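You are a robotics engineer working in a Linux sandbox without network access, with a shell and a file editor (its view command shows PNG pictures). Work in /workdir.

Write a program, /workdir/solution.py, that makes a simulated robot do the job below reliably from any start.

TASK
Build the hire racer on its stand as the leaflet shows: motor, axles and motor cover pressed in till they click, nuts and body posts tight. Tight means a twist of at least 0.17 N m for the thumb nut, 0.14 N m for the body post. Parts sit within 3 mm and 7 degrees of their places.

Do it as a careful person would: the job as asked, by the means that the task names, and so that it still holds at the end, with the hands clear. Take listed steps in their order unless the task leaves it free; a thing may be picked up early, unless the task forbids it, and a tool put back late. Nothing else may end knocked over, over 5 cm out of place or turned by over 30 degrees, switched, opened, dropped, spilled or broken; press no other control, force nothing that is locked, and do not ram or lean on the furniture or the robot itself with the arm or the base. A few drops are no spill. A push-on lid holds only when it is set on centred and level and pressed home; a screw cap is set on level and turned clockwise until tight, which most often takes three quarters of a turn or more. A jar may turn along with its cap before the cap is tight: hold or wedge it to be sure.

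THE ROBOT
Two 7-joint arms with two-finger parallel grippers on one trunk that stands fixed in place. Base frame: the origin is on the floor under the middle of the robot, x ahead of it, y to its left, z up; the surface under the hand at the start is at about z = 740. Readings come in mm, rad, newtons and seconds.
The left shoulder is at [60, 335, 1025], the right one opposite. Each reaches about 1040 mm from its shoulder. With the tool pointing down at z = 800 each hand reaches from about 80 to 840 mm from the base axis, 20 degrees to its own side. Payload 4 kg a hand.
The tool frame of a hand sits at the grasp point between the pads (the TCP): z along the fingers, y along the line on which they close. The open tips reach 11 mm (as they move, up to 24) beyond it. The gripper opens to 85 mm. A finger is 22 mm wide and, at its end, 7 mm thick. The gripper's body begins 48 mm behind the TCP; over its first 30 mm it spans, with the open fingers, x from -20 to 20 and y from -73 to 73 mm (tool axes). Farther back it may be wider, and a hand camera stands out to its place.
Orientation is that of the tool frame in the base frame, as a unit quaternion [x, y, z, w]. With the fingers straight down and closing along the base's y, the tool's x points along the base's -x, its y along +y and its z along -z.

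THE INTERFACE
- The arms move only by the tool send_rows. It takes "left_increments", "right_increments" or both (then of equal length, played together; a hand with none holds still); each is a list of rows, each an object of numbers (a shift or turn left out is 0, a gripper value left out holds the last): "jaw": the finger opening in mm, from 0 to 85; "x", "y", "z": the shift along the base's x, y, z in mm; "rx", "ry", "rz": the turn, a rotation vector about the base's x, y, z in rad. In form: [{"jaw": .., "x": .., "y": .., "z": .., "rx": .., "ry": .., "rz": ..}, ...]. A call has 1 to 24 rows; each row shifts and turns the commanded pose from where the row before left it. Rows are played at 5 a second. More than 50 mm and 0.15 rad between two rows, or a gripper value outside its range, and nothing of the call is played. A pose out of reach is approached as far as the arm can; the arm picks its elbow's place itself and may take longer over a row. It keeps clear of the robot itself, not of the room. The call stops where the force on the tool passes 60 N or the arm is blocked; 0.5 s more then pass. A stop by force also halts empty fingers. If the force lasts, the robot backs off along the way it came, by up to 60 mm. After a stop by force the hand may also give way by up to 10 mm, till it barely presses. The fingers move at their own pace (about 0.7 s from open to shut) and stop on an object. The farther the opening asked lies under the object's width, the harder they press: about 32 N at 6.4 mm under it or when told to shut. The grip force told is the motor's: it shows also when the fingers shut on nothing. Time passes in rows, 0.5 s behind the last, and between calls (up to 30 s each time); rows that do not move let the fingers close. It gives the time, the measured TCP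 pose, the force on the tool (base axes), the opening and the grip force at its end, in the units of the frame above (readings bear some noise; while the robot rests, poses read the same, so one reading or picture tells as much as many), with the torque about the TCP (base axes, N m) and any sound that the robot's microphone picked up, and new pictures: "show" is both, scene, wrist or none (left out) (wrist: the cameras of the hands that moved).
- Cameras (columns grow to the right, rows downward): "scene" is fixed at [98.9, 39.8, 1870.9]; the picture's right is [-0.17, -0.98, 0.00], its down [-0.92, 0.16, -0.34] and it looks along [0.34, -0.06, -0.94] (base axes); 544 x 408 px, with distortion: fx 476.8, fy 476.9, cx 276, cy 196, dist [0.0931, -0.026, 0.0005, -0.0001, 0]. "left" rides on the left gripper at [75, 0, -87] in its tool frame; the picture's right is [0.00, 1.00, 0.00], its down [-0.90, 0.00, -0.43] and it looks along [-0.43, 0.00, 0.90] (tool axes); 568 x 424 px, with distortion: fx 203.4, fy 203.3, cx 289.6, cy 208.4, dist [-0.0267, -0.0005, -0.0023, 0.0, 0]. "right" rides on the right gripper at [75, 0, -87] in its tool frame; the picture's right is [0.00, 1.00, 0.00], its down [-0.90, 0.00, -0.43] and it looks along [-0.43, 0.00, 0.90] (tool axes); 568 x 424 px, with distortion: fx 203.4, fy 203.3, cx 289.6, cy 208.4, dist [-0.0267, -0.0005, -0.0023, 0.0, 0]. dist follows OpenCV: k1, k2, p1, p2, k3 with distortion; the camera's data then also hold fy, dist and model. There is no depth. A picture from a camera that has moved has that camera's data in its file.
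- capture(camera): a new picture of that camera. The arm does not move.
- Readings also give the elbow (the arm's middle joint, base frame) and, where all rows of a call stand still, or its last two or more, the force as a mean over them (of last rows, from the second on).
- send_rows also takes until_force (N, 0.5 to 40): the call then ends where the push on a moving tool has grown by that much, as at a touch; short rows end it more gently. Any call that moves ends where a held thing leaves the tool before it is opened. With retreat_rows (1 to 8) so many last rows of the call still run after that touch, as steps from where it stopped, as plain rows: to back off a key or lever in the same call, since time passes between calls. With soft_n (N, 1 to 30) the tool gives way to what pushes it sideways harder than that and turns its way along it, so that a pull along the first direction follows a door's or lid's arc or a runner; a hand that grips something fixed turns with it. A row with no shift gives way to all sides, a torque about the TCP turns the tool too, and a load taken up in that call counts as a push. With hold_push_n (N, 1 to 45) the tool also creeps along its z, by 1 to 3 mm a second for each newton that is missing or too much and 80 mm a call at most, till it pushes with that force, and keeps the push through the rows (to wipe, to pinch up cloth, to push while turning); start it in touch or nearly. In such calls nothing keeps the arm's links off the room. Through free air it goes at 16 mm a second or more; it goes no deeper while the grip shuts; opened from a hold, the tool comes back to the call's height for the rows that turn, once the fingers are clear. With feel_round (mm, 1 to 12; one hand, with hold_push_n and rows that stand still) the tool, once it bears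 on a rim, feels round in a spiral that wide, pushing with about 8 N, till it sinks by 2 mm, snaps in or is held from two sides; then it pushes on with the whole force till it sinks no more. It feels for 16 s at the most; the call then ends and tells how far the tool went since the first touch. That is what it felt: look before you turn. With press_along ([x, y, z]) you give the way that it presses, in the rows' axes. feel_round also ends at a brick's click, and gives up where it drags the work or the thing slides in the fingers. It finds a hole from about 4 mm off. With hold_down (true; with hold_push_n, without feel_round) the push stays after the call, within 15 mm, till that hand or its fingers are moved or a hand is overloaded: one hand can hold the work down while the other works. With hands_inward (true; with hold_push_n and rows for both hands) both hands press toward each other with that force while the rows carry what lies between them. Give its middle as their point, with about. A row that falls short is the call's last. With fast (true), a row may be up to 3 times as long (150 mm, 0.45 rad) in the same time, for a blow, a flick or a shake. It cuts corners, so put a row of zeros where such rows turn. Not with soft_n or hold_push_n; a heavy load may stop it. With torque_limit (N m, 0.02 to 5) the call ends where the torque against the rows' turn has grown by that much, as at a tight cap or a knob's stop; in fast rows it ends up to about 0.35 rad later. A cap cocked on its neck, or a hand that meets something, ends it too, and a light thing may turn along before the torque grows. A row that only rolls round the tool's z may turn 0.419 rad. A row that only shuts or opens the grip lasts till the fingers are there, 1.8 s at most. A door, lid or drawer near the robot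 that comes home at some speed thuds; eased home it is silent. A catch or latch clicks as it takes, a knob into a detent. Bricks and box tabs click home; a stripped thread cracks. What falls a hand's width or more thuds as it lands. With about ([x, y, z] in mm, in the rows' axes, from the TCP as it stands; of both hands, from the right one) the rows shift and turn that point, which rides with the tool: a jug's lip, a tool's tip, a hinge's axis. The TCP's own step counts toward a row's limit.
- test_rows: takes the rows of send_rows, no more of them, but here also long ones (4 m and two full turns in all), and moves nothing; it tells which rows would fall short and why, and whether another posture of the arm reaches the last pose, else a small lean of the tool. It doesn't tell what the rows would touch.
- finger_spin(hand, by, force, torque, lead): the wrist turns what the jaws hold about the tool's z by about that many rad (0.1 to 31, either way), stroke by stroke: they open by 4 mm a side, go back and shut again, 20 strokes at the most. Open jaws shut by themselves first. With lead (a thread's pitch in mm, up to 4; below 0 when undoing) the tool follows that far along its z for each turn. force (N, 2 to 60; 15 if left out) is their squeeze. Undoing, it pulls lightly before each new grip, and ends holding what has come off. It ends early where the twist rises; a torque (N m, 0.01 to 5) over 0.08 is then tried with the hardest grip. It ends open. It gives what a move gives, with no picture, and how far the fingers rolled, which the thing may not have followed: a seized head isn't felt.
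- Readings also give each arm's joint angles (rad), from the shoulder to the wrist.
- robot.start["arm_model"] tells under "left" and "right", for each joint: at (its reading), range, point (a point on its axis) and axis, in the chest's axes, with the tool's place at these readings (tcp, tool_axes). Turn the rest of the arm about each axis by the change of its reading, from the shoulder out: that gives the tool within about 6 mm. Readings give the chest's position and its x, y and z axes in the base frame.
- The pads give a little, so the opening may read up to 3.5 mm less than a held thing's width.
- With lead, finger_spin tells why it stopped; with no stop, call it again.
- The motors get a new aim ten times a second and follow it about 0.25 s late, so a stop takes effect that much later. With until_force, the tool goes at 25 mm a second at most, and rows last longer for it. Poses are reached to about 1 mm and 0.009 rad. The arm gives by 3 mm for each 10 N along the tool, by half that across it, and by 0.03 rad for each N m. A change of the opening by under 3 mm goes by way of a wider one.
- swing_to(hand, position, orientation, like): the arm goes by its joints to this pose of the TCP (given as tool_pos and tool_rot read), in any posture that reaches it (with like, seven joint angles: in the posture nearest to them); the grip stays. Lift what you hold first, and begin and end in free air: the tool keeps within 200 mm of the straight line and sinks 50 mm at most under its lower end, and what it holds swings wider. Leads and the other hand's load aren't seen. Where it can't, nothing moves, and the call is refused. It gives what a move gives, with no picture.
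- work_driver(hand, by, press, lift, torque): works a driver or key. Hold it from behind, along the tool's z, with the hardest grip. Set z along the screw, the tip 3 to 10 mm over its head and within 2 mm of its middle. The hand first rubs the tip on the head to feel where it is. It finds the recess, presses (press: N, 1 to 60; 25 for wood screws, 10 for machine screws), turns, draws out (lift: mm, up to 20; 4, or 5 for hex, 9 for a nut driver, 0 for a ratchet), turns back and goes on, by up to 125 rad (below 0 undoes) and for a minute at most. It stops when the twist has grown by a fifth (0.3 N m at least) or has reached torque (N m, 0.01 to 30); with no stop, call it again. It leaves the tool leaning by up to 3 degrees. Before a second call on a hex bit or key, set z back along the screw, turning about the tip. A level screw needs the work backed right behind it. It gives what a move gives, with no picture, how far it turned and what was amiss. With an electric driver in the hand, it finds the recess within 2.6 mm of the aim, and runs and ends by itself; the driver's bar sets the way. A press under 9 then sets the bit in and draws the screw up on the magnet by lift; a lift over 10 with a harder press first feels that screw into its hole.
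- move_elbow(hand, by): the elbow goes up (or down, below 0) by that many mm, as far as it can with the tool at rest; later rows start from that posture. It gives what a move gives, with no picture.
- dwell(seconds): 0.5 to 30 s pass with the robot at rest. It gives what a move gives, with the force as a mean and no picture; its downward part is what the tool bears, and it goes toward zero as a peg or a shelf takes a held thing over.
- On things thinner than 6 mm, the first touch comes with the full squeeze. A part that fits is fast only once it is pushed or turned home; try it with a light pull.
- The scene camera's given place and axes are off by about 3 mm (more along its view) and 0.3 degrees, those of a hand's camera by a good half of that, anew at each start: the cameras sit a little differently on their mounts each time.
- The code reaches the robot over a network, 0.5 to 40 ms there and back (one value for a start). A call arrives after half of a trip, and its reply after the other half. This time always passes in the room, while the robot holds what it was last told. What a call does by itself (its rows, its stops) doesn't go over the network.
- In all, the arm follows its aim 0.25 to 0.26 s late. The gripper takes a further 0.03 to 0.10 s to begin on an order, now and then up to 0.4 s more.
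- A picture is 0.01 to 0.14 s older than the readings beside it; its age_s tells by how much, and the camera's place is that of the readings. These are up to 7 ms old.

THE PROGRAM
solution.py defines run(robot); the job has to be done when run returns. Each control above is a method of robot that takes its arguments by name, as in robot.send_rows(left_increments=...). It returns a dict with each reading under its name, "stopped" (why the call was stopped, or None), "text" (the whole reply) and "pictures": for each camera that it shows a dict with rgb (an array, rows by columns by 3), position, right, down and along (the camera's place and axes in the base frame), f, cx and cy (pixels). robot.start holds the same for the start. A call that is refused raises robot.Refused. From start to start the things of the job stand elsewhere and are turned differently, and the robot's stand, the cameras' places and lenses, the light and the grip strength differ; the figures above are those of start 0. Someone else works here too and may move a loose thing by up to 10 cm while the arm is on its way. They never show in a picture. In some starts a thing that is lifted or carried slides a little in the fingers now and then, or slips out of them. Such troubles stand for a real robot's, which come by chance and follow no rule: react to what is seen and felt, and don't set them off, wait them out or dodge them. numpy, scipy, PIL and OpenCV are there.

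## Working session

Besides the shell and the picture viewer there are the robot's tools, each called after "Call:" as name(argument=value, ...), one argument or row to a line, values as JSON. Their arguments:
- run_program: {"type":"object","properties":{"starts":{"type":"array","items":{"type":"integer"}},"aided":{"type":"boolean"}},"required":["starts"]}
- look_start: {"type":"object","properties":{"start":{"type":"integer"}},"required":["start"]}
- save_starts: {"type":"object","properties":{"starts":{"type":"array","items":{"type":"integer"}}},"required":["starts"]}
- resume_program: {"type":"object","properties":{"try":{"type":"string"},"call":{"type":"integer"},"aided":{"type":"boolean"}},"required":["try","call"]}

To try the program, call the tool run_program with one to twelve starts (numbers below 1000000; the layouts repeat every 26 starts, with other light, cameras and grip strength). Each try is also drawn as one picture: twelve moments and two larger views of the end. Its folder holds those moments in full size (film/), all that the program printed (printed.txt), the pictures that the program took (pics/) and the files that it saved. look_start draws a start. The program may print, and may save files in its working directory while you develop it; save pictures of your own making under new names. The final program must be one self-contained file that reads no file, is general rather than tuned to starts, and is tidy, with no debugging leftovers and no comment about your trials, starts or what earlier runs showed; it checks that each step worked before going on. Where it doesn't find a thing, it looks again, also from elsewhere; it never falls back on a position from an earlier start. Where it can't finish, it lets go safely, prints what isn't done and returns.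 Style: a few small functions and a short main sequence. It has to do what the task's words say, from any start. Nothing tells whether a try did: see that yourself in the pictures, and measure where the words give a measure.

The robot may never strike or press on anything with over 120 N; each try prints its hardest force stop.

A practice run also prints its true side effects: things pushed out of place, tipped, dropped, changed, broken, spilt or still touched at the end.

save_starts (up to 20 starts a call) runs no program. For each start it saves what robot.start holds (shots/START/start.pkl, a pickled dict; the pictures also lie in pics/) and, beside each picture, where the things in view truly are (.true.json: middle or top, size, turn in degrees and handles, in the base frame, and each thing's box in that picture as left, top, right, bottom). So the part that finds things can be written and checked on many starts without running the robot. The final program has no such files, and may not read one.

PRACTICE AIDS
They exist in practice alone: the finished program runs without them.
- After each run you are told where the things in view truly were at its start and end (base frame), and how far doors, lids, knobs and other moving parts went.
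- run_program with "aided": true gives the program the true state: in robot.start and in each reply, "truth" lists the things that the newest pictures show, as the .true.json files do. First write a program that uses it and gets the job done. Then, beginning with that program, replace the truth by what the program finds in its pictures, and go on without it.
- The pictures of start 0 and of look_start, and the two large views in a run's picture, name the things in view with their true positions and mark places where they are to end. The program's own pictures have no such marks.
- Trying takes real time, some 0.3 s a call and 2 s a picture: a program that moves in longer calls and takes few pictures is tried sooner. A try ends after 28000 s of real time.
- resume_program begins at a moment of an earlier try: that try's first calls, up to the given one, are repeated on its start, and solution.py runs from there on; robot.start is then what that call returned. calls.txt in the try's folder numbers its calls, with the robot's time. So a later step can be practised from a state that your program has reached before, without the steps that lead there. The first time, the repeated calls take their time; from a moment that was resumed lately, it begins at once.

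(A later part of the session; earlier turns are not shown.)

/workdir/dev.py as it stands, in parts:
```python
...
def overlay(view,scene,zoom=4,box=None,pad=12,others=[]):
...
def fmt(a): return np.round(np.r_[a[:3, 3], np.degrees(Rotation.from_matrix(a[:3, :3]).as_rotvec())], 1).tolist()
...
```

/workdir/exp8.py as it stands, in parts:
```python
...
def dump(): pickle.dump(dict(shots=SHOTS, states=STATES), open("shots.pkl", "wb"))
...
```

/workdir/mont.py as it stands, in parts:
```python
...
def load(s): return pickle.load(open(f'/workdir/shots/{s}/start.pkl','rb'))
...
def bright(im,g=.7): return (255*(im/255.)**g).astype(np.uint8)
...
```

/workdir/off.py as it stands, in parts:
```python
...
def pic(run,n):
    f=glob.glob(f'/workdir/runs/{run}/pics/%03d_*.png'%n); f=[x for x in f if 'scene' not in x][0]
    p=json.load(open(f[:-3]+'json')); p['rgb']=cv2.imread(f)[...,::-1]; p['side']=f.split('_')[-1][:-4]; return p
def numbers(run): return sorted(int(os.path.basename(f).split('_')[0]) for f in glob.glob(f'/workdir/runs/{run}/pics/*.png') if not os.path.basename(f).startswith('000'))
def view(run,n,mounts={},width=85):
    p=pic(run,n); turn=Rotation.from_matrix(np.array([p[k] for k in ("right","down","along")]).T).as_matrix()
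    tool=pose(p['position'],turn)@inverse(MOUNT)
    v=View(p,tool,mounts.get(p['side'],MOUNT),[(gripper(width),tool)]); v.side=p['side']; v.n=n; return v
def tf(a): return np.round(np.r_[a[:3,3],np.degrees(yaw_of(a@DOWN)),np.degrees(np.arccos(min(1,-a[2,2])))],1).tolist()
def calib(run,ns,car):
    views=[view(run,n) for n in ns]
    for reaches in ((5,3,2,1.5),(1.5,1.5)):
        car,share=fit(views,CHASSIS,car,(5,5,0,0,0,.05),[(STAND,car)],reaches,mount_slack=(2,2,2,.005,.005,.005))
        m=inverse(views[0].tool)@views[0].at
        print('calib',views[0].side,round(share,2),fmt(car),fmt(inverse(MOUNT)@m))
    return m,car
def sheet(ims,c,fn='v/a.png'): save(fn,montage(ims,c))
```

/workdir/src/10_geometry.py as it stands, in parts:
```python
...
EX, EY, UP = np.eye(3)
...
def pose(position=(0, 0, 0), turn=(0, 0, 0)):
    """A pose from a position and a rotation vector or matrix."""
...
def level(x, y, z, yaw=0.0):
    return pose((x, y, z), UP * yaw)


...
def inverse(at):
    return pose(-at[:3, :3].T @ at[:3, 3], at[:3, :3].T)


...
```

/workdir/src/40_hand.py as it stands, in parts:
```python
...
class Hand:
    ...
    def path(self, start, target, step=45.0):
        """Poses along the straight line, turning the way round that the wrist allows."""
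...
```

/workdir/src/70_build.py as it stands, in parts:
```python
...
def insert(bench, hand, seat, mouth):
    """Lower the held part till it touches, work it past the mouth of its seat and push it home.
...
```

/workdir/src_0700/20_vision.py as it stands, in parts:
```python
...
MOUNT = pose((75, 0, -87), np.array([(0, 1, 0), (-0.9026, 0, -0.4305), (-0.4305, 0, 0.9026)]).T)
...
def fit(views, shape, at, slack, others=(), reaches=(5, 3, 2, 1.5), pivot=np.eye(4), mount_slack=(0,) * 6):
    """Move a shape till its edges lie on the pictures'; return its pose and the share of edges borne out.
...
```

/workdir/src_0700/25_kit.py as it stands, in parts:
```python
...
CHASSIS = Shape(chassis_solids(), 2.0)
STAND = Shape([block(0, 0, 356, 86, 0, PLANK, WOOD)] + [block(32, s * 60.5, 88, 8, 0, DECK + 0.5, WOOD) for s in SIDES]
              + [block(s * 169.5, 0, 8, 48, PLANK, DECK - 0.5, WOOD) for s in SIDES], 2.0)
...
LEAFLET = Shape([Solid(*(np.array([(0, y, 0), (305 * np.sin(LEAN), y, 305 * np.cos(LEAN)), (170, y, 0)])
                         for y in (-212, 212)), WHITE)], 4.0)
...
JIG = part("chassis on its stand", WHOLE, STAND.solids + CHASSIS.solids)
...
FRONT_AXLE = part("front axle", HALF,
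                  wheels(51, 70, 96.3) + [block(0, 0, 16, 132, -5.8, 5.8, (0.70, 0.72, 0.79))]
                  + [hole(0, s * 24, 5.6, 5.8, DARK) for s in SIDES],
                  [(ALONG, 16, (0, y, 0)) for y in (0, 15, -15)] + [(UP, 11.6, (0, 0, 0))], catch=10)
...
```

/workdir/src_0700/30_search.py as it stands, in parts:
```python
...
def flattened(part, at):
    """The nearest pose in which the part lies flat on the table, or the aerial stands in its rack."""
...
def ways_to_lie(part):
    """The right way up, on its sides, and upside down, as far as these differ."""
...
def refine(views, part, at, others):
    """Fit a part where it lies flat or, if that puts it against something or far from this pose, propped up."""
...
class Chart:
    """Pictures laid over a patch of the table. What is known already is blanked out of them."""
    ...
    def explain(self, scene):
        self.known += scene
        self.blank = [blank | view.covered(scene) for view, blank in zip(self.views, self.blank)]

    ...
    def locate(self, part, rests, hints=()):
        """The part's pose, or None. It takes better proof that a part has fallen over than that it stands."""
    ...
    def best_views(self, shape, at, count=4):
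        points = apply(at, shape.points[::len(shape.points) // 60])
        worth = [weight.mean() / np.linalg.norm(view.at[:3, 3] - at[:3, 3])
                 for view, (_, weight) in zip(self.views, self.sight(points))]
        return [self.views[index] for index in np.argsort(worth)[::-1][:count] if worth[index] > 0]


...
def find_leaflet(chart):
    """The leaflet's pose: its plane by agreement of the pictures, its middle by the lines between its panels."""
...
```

View /workdir/v/a.png

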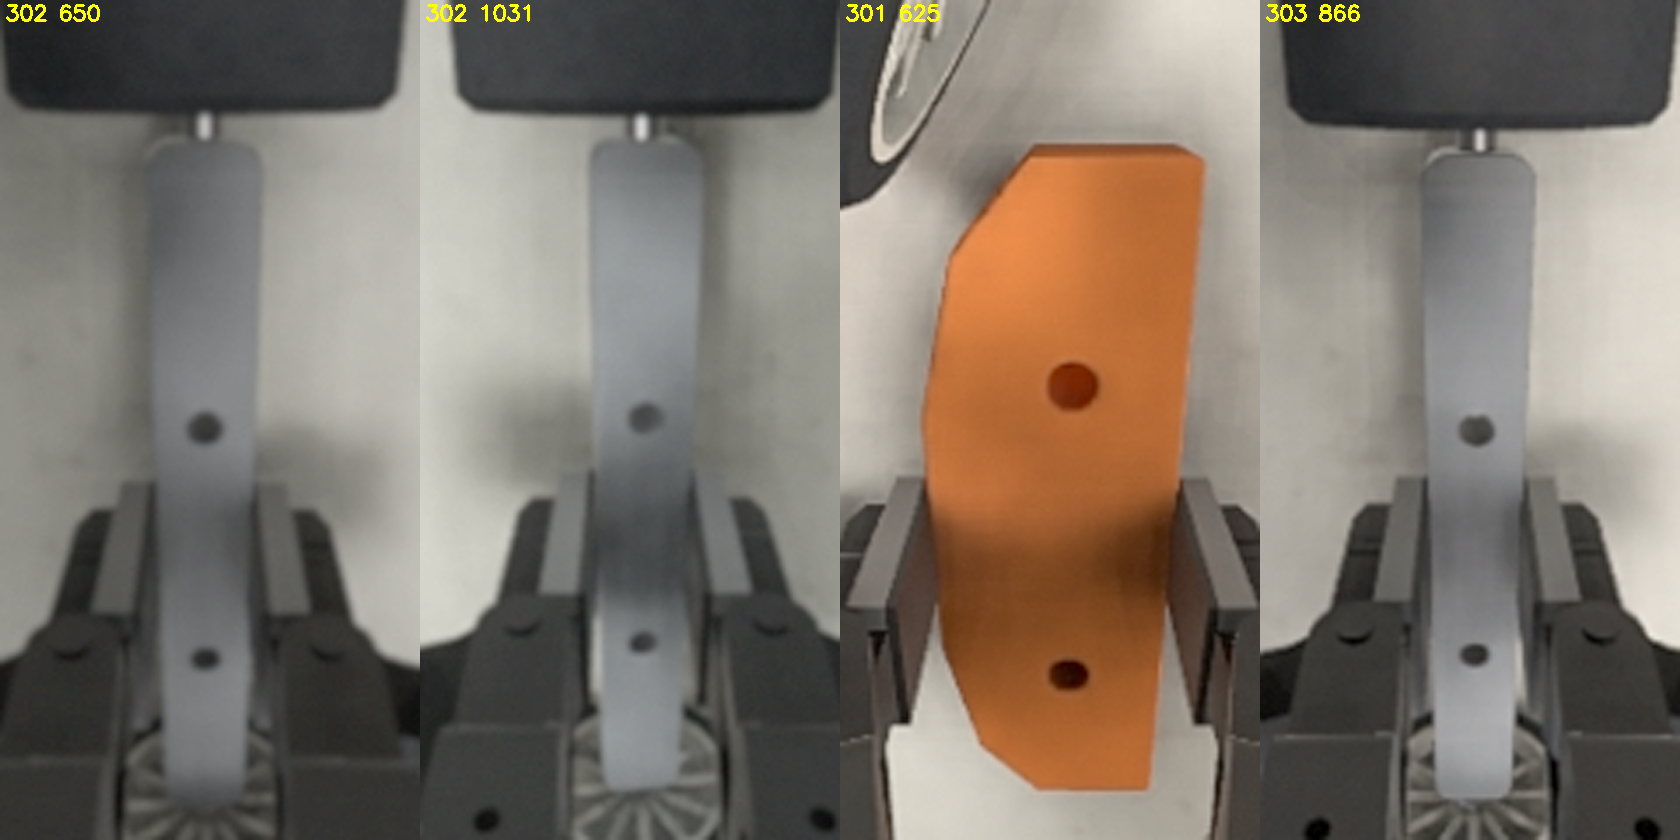

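```bash
cd /workdir && cat > /tmp/a.py <<'EOF'
import sys; sys.path.insert(0,'/workdir')
from off import *
R='028_start300'
class B: pass
for ns,cs in (((6,9,13,16,21,24,28,31),(39,42,46,49)),((54,57,61,64,69,72,76,79),(85,88,92,95)),((100,104,107,110,115,119,122,125),(131,134,137,141))):
    V=[view(R,n) for n in ns]
    chart=Chart(V,(120,-780),(1150,780)); lf=find_leaflet(chart); chart.explain([(LEAFLET,lf)])
    car=chart.locate(JIG,ways_to_lie(JIG)[:1]); print('leaflet',fmt(lf),'car',fmt(car), refine(chart.best_views(JIG.shape,car),JIG,car,chart.known)[1])
    mr,c=calib(R,cs,car)
    mr,c=calib(R,cs,level(620,-100,740,np.pi/2))
ml,c2=calib(R,(147,150,153,157),c)
pickle.dump((dict(left=ml,right=mr),c2),open('/tmp/m300.pkl','wb'))
sheet([overlay(view(R,n),[(JIG.shape,level(620,-100,740,np.pi/2))],1.2,(0,0,568,424)) for n in (24,28,39,42,147,153)],3)
EOF
python3 /tmp/a.py
```

```text
leaflet [825.0, -184.0, 740.0, 0.0, 0.0, 0.0] car [616.3, -100.8, 740.0, 0.0, 0.0, 89.6] 0.3610512710038776
calib right 0.26 [619.1, -99.8, 740.0, 0.0, 0.0, 89.5] [-2.2, 2.9, 0.6, 0.7, 0.4, 0.7]
calib right 0.27 [619.6, -100.0, 740.0, 0.0, 0.0, 89.3] [-2.6, 2.9, 0.9, 0.7, 0.5, 0.9]
calib right 0.37 [619.9, -100.1, 740.0, 0.0, 0.0, 90.3] [-1.1, 3.7, 3.2, 0.6, 0.6, -0.0]
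calib right 0.44 [620.1, -100.1, 740.0, 0.0, 0.0, 90.4] [-1.0, 3.7, 4.7, 0.5, 0.6, -0.1]
leaflet [835.0, -172.0, 740.0, 0.0, 0.0, -1.0] car [625.2, -96.3, 740.0, 0.0, 0.0, 89.9] 0.385929648241206
calib right 0.27 [622.5, -97.0, 740.0, 0.0, 0.0, 90.0] [0.1, 1.7, 2.4, 0.6, 0.2, -0.6]
calib right 0.27 [622.2, -96.9, 740.0, 0.0, 0.0, 90.2] [0.5, 2.4, 2.6, 0.8, 0.1, -0.8]
calib right 0.42 [620.1, -100.1, 740.0, 0.0, 0.0, 90.2] [-0.7, 3.6, 4.3, 0.6, 0.5, -0.1]
calib right 0.53 [620.3, -99.9, 740.0, 0.0, 0.0, 90.1] [-0.2, 2.8, 5.8, 0.3, 0.4, 0.0]
leaflet [828.2, -137.9, 740.0, 0.0, 0.0, -2.0] car [619.2, -101.8, 740.0, 0.0, 0.0, 89.6] 0.3918993641139066
calib right 0.29 [619.9, -100.6, 740.0, 0.0, 0.0, 89.8] [-1.4, 3.6, 1.3, 0.9, 0.5, 0.4]
calib right 0.31 [619.9, -100.4, 740.0, 0.0, 0.0, 90.1] [-1.3, 4.7, 1.6, 1.1, 0.6, 0.2]
calib right 0.37 [619.9, -100.0, 740.0, 0.0, 0.0, 90.4] [-0.5, 4.0, 3.4, 0.7, 0.5, -0.1]
calib right 0.47 [620.2, -100.0, 740.0, 0.0, 0.0, 90.3] [-0.2, 3.9, 5.0, 0.6, 0.5, -0.1]
calib left 0.55 [618.8, -100.5, 740.0, 0.0, 0.0, 89.8] [1.3, -2.3, -1.9, -0.1, -0.2, 0.1]
calib left 0.55 [618.8, -100.6, 740.0, 0.0, 0.0, 89.8] [1.3, -2.3, -2.0, -0.1, -0.2, 0.1]
```

View /workdir/v/a.png

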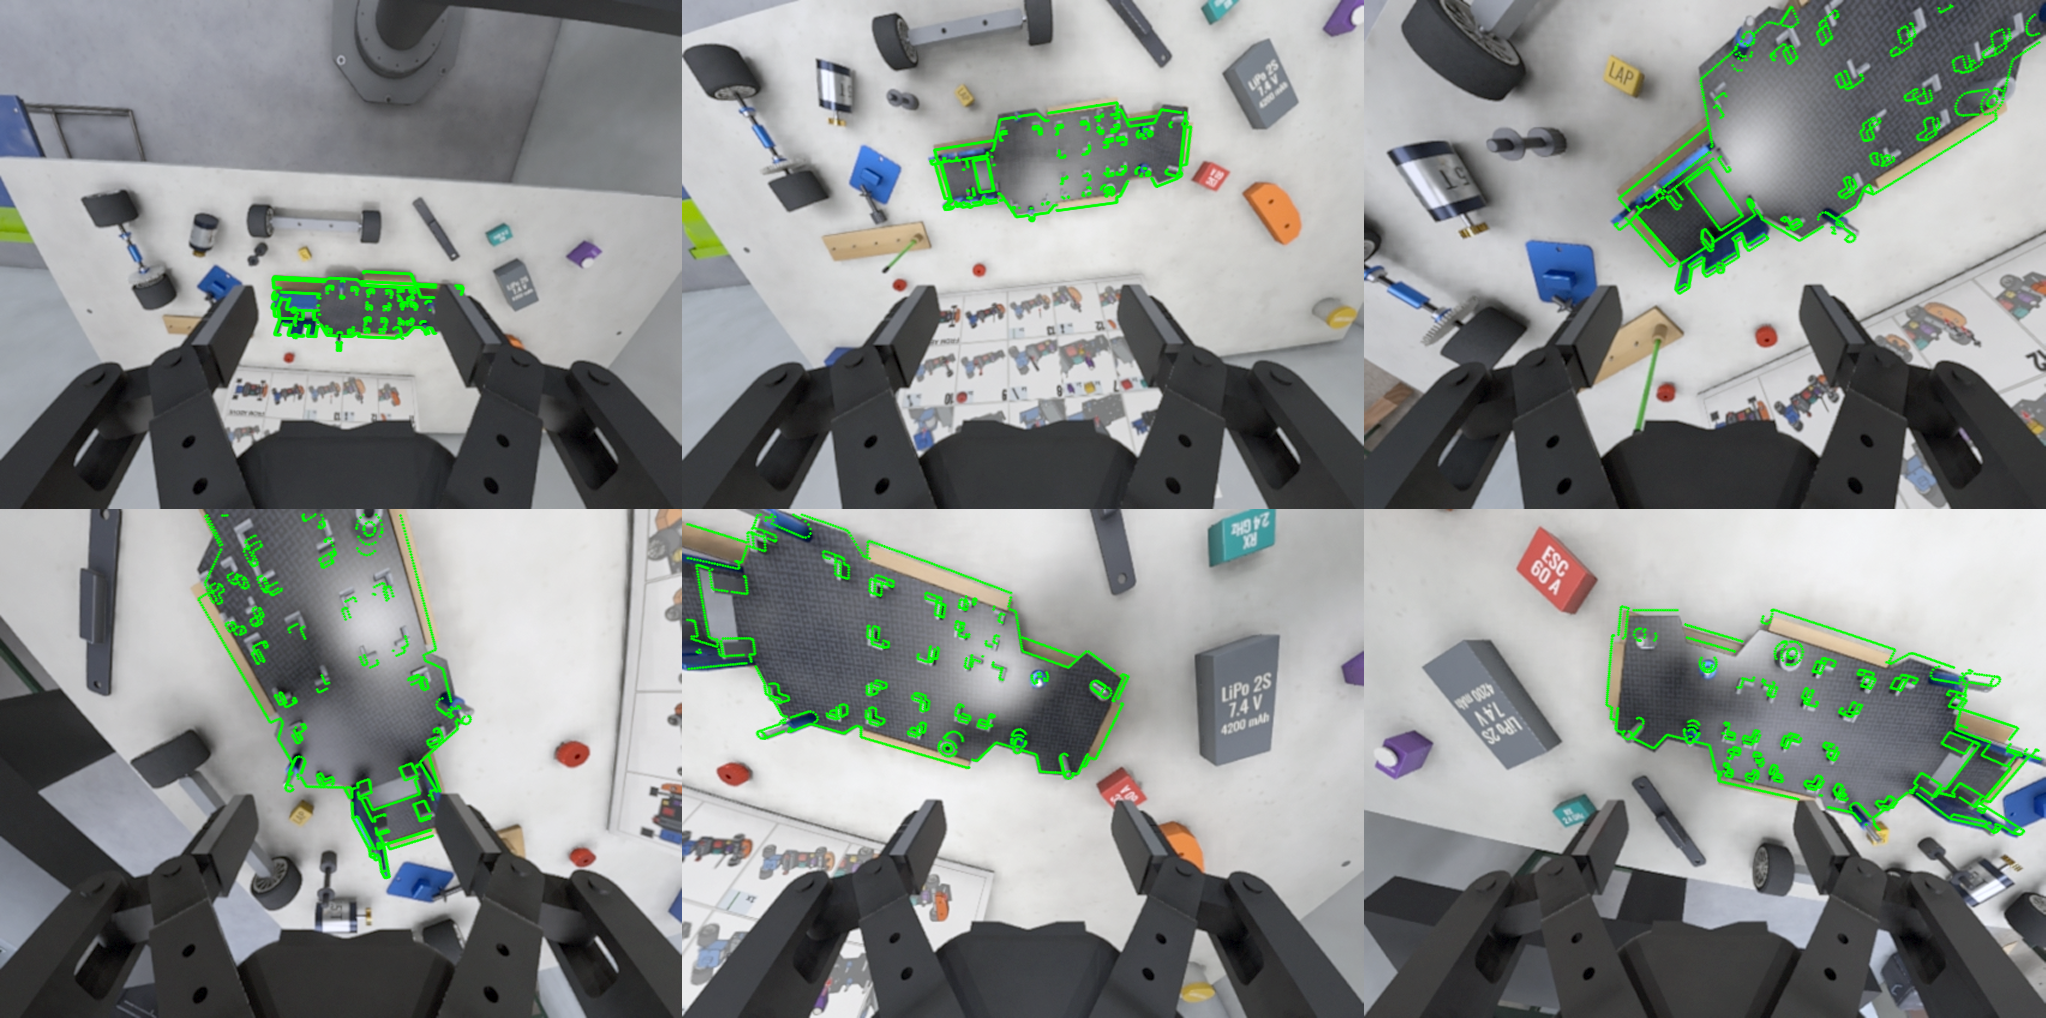

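```bash
cd /workdir && cat > /tmp/a.py <<'EOF'
import sys; sys.path.insert(0,'/workdir')
from off import *
R='028_start300'
def trial(views,car0,shift,plan):
    for v in views: v.at=v.tool@MOUNT@pose(shift)
    car=car0; out=[]
    for reaches in plan:
        car,share=fit(views,CHASSIS,car,(5,5,0,0,0,.05),[(STAND,car0)],reaches,mount_slack=(2,2,2,.005,.005,.005)); out.append(round(share,2))
    return out,fmt(car),fmt(inverse(MOUNT)@inverse(views[0].tool)@views[0].at)
k=int(sys.argv[1])
for cs,car in (((39,42,46,49),level(616.3,-100.8,740,np.radians(89.6))),((85,88,92,95),level(625.2,-96.3,740,np.radians(89.9))),((131,134,137,141),level(619.2,-101.8,740,np.radians(89.6)))):
    V=[view(R,n) for n in cs]
    for shift in ((0,0,0),(0,0,4),(0,0,-4)):
        plan=[((12,8),(8,5),(5,3),(3,2),(2,1.5),(1.5,1.5)),((5,3,2),(5,3,2),(5,3,2),(3,2,1.5),(1.5,1.5))][k]
        t=time.time(); print(k,cs[0],shift,*trial(V,car,shift,plan),round(time.time()-t,1),flush=True)
EOF
OMP_NUM_THREADS=1 python3 /tmp/a.py 0 > /tmp/o0 & OMP_NUM_THREADS=1 python3 /tmp/a.py 1 > /tmp/o1; wait; cat /tmp/o0 /tmp/o1; grep -h "calibrate" runs/02[1-7]*/log.txt | sed 's/.*: //; s/ car.*//' | awk '{print $3,$4,$5}' | tr -d '[' | tr '\n' ';'; grep -h -B1 "calibrate" runs/02[1-7]*/log.txt | grep -o "share [0-9.]*" | sort | uniq -c | tr '\n' ';'
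```

```text
0 39 (0, 0, 0) [np.float64(0.51), np.float64(0.56), np.float64(0.6), np.float64(0.6), np.float64(0.6), np.float64(0.6)] [620.5, -99.8, 740.0, 0.0, 0.0, 90.0] [0.7, 1.3, 6.9, -0.3, 0.1, 0.1] 1.3
0 39 (0, 0, 4) [np.float64(0.53), np.float64(0.56), np.float64(0.6), np.float64(0.6), np.float64(0.6), np.float64(0.6)] [620.5, -99.8, 740.0, 0.0, 0.0, 90.0] [0.7, 1.3, 6.9, -0.3, 0.1, 0.1] 1.3
0 39 (0, 0, -4) [np.float64(0.2), np.float64(0.52), np.float64(0.6), np.float64(0.6), np.float64(0.6), np.float64(0.6)] [620.5, -99.8, 740.0, 0.0, 0.0, 90.0] [0.6, 1.3, 6.9, -0.3, 0.1, 0.1] 1.2
0 85 (0, 0, 0) [np.float64(0.5), np.float64(0.56), np.float64(0.59), np.float64(0.59), np.float64(0.59), np.float64(0.59)] [620.5, -99.8, 740.0, 0.0, 0.0, 90.0] [0.7, 1.4, 6.7, -0.2, 0.0, 0.1] 1.4
0 85 (0, 0, 4) [np.float64(0.53), np.float64(0.56), np.float64(0.59), np.float64(0.59), np.float64(0.59), np.float64(0.59)] [620.5, -99.8, 740.0, 0.0, 0.0, 90.0] [0.7, 1.4, 6.7, -0.2, 0.0, 0.1] 1.3
0 85 (0, 0, -4) [np.float64(0.3), np.float64(0.56), np.float64(0.59), np.float64(0.59), np.float64(0.59), np.float64(0.59)] [620.5, -99.8, 740.0, 0.0, 0.0, 90.0] [0.7, 1.4, 6.7, -0.2, 0.0, 0.1] 1.3
0 131 (0, 0, 0) [np.float64(0.49), np.float64(0.56), np.float64(0.59), np.float64(0.6), np.float64(0.6), np.float64(0.6)] [620.5, -99.8, 740.0, 0.0, 0.0, 90.0] [1.0, 1.7, 6.7, -0.2, 0.0, 0.1] 1.5
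0 131 (0, 0, 4) [np.float64(0.53), np.float64(0.57), np.float64(0.6), np.float64(0.6), np.float64(0.6), np.float64(0.6)] [620.5, -99.8, 740.0, 0.0, 0.0, 90.0] [1.0, 1.7, 6.7, -0.2, 0.0, 0.1] 1.3
0 131 (0, 0, -4) [np.float64(0.25), np.float64(0.54), np.float64(0.6), np.float64(0.6), np.float64(0.6), np.float64(0.6)] [620.5, -99.8, 740.0, 0.0, 0.0, 90.0] [1.0, 1.7, 6.7, -0.2, 0.0, 0.1] 1.5
1 39 (0, 0, 0) [np.float64(0.25), np.float64(0.33), np.float64(0.6), np.float64(0.6), np.float64(0.6)] [620.5, -99.8, 740.0, 0.0, 0.0, 90.0] [0.7, 1.3, 6.9, -0.3, 0.1, 0.1] 1.5
1 39 (0, 0, 4) [np.float64(0.36), np.float64(0.6), np.float64(0.6), np.float64(0.6), np.float64(0.6)] [620.5, -99.8, 740.0, 0.0, 0.0, 90.0] [0.6, 1.3, 6.9, -0.3, 0.1, 0.1] 1.4
1 39 (0, 0, -4) [np.float64(0.24), np.float64(0.28), np.float64(0.3), np.float64(0.32), np.float64(0.35)] [619.8, -100.1, 740.0, 0.0, 0.0, 90.5] [-2.0, 5.0, 3.1, 1.0, 1.0, -0.1] 1.4
1 85 (0, 0, 0) [np.float64(0.26), np.float64(0.34), np.float64(0.6), np.float64(0.59), np.float64(0.59)] [620.5, -99.8, 740.0, 0.0, 0.0, 90.0] [0.7, 1.4, 6.7, -0.2, 0.0, 0.1] 1.5
1 85 (0, 0, 4) [np.float64(0.3), np.float64(0.53), np.float64(0.59), np.float64(0.59), np.float64(0.59)] [620.5, -99.8, 740.0, 0.0, 0.0, 90.0] [0.7, 1.4, 6.7, -0.2, 0.0, 0.1] 1.3
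1 85 (0, 0, -4) [np.float64(0.25), np.float64(0.26), np.float64(0.29), np.float64(0.33), np.float64(0.34)] [621.1, -100.1, 740.0, 0.0, 0.0, 90.8] [-3.6, 0.4, 3.7, -0.1, 1.2, -0.5] 1.6
1 131 (0, 0, 0) [np.float64(0.28), np.float64(0.43), np.float64(0.6), np.float64(0.6), np.float64(0.6)] [620.5, -99.8, 740.0, 0.0, 0.0, 90.0] [1.0, 1.7, 6.7, -0.2, 0.0, 0.1] 1.4
1 131 (0, 0, 4) [np.float64(0.6), np.float64(0.6), np.float64(0.6), np.float64(0.6), np.float64(0.6)] [620.5, -99.8, 740.0, 0.0, 0.0, 90.0] [1.0, 1.7, 6.7, -0.2, 0.0, 0.1] 1.8
1 131 (0, 0, -4) [np.float64(0.27), np.float64(0.27), np.float64(0.3), np.float64(0.33), np.float64(0.35)] [619.5, -100.5, 740.0, 0.0, 0.0, 90.9] [-2.4, 7.0, 3.0, 1.6, 1.3, -0.6] 1.3
0.5 0.3 2.3;1.2 -0.6 0.3;-0.2 -1.4 3.0;1.7 0.7 -1.5;0.8 -0.9 0.8;-0.2 1.3 1.4;2.2 -1.4 -2.4;-1.0 0.8 3.3;-1.1 -2.5 0.3;-0.9 -0.0 -4.4;1.6 -1.1 0.9;-1.2 -0.2 0.7;0.3 -1.2 1.5;1.0 0.4 -2.8;-0.9 -0.1 5.1;1.1 -0.4 -1.5;-1.2 -2.1 -2.0;0.8 -0.4 0.4;1.0 0.5 2.4;-0.2 -0.1 2.1;0.5 -1.6 -4.0;1.5 -0.4 3.5;2.5 -0.4 2.6;1.9 0.1 0.3;0.8 2.2 -0.6;-1.1 -0.9 1.5;0.5 1.4 -2.1;-0.3 0.3 -1.6;0.9 -1.8 1.4;-1.0 0.1 1.6;-0.4 -1.3 -3.3;2.0 1.3 -0.0;1.1 -0.8 1.0;0.5 0.4 0.1;-1.8 -1.9 0.1;0.1 0.4 2.6;0.6 -1.1 3.2;0.2 0.9 1.3;-1.3 -1.9 -0.9;-0.3 -0.8 1.9;0.6 -0.1 2.2;0.8 -0.7 0.3;-0.5 -1.7 3.0;1.8 0.6 -1.6;-1.8 -1.7 0.1;0.2 0.3 2.6;-0.8 0.4 -1.1;-0.7 -0.6 -2.7;      3 share 0.52;      8 share 0.53;      2 share 0.54;      9 share 0.55;      2 share 0.56;      1 share 0.57;      1 share 0.59;      4 share 0.60;      9 share 0.61;      4 share 0.62;      3 share 0.63;      2 share 0.64;
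```

```bash
cd /workdir && cat > /tmp/a.py <<'EOF'
import sys; sys.path.insert(0,'/workdir')
from off import *
R='028_start300'
M,car=pickle.load(open('/tmp/m300.pkl','rb')); bad=dict(M,right=MOUNT@pose((-1.3,4.7,1.6),np.radians((1.1,.6,.2)))); M['right']=MOUNT@pose((.8,1.4,6.8),np.radians((-.2,0,.1)))
ims=[]
for name,m in (('good',M),('bad',bad)):
    V=[view(R,n,m) for n in (1221,1224,1227,1231,1234,1237,1242)]
    for roll in (0,.4,-.4):
        at,sh=fit(V,FRONT_AXLE.shape,flattened(FRONT_AXLE,level(451,-248,0,np.radians(-8)))@pose(turn=EY*roll),(5,5,2,.05,.3,.1)); print(name,fmt(at),round(sh,2))
    V=[view(R,n,m,32) for n in (1269,1274)]
    print(name,'close',[(fmt(a),round(s,2)) for a,s in [refine(V,FRONT_AXLE,at,[])]])
for n in numbers(R):
    if 490<n<720: print(n,tf(view(R,n).tool))
def crop(R,n,b=(150,90,430,330),z=1.7):
    im=pic(R,n)['rgb'][b[1]:b[3],b[0]:b[2]]; im=np.ascontiguousarray(bright(cv2.resize(im,None,fx=z,fy=z,interpolation=cv2.INTER_CUBIC))); cv2.putText(im,f'{R[-3:]} {n}',(5,20),0,.7,(255,255,0),2); return im
sheet([crop(R,n) for n in (544,547,553,558,571,583,609,672,687,699,704,708)],4)
EOF
python3 /tmp/a.py
```

```text
good [452.2, -247.8, 766.0, -0.9, -12.6, -8.0] 0.53
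good [452.0, -247.7, 765.7, 3.2, 44.9, -7.7] 0.71
good [451.9, -247.8, 765.8, -2.2, -31.4, -7.9] 0.57
good close [([452.2, -247.4, 765.6, -0.0, 0.0, -7.8], np.float64(0.56))]
bad [451.5, -249.4, 764.6, -1.6, -26.0, -7.9] 0.3
bad [451.8, -249.2, 765.1, 3.7, 44.5, -7.5] 0.34
bad [451.5, -249.4, 765.2, -2.0, -33.3, -7.8] 0.32
bad close [([452.7, -247.9, 765.6, -0.0, 0.0, -8.6], np.float64(0.34))]
494 [468.9, 107.6, 911.3, -94.4, 0.2]
497 [471.3, 107.8, 911.1, 151.2, 0.3]
500 [469.6, 107.7, 909.3, 36.5, 0.0]
504 [455.2, 102.6, 797.0, 19.6, 0.3]
507 [473.2, 92.5, 797.4, 105.3, 0.0]
510 [483.8, 112.8, 798.8, -163.4, 0.0]
514 [467.6, 121.9, 797.3, -77.2, 0.0]
522 [470.9, 108.9, 771.3, -144.2, 0.0]
528 [652.6, -81.4, 831.7, -178.9, 0.3]
540 [593.4, -104.1, 869.7, -178.6, 0.0]
544 [611.6, 134.8, 838.2, 149.7, 0.3]
547 [677.4, 145.9, 842.0, 149.6, 0.3]
553 [674.5, 122.3, 772.1, 149.6, 0.1]
558 [590.3, -84.3, 832.9, -178.9, 0.0]
571 [581.1, -85.5, 836.8, -179.0, 17.3]
583 [581.6, -84.9, 836.8, -179.4, 17.4]
597 [581.9, -86.3, 838.4, -179.5, 17.7]
609 [581.1, -84.7, 837.2, -179.4, 17.5]
621 [580.8, -84.5, 837.0, -179.7, 17.5]
633 [580.4, -84.4, 836.5, -179.9, 23.0]
646 [579.9, -82.7, 837.2, 179.8, 23.4]
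659 [579.9, -85.1, 838.2, 179.9, 23.1]
672 [579.5, -85.6, 836.7, -179.7, 22.9]
687 [624.6, 134.4, 806.9, 90.3, 23.1]
696 [643.7, 64.0, 836.9, -89.7, 0.1]
699 [603.8, 113.9, 841.2, -89.7, 0.0]
704 [624.6, 128.6, 773.2, -88.8, 0.0]
708 [590.1, -84.8, 834.3, -179.7, 0.3]
718 [528.8, -104.9, 870.0, 179.8, 0.3]
```

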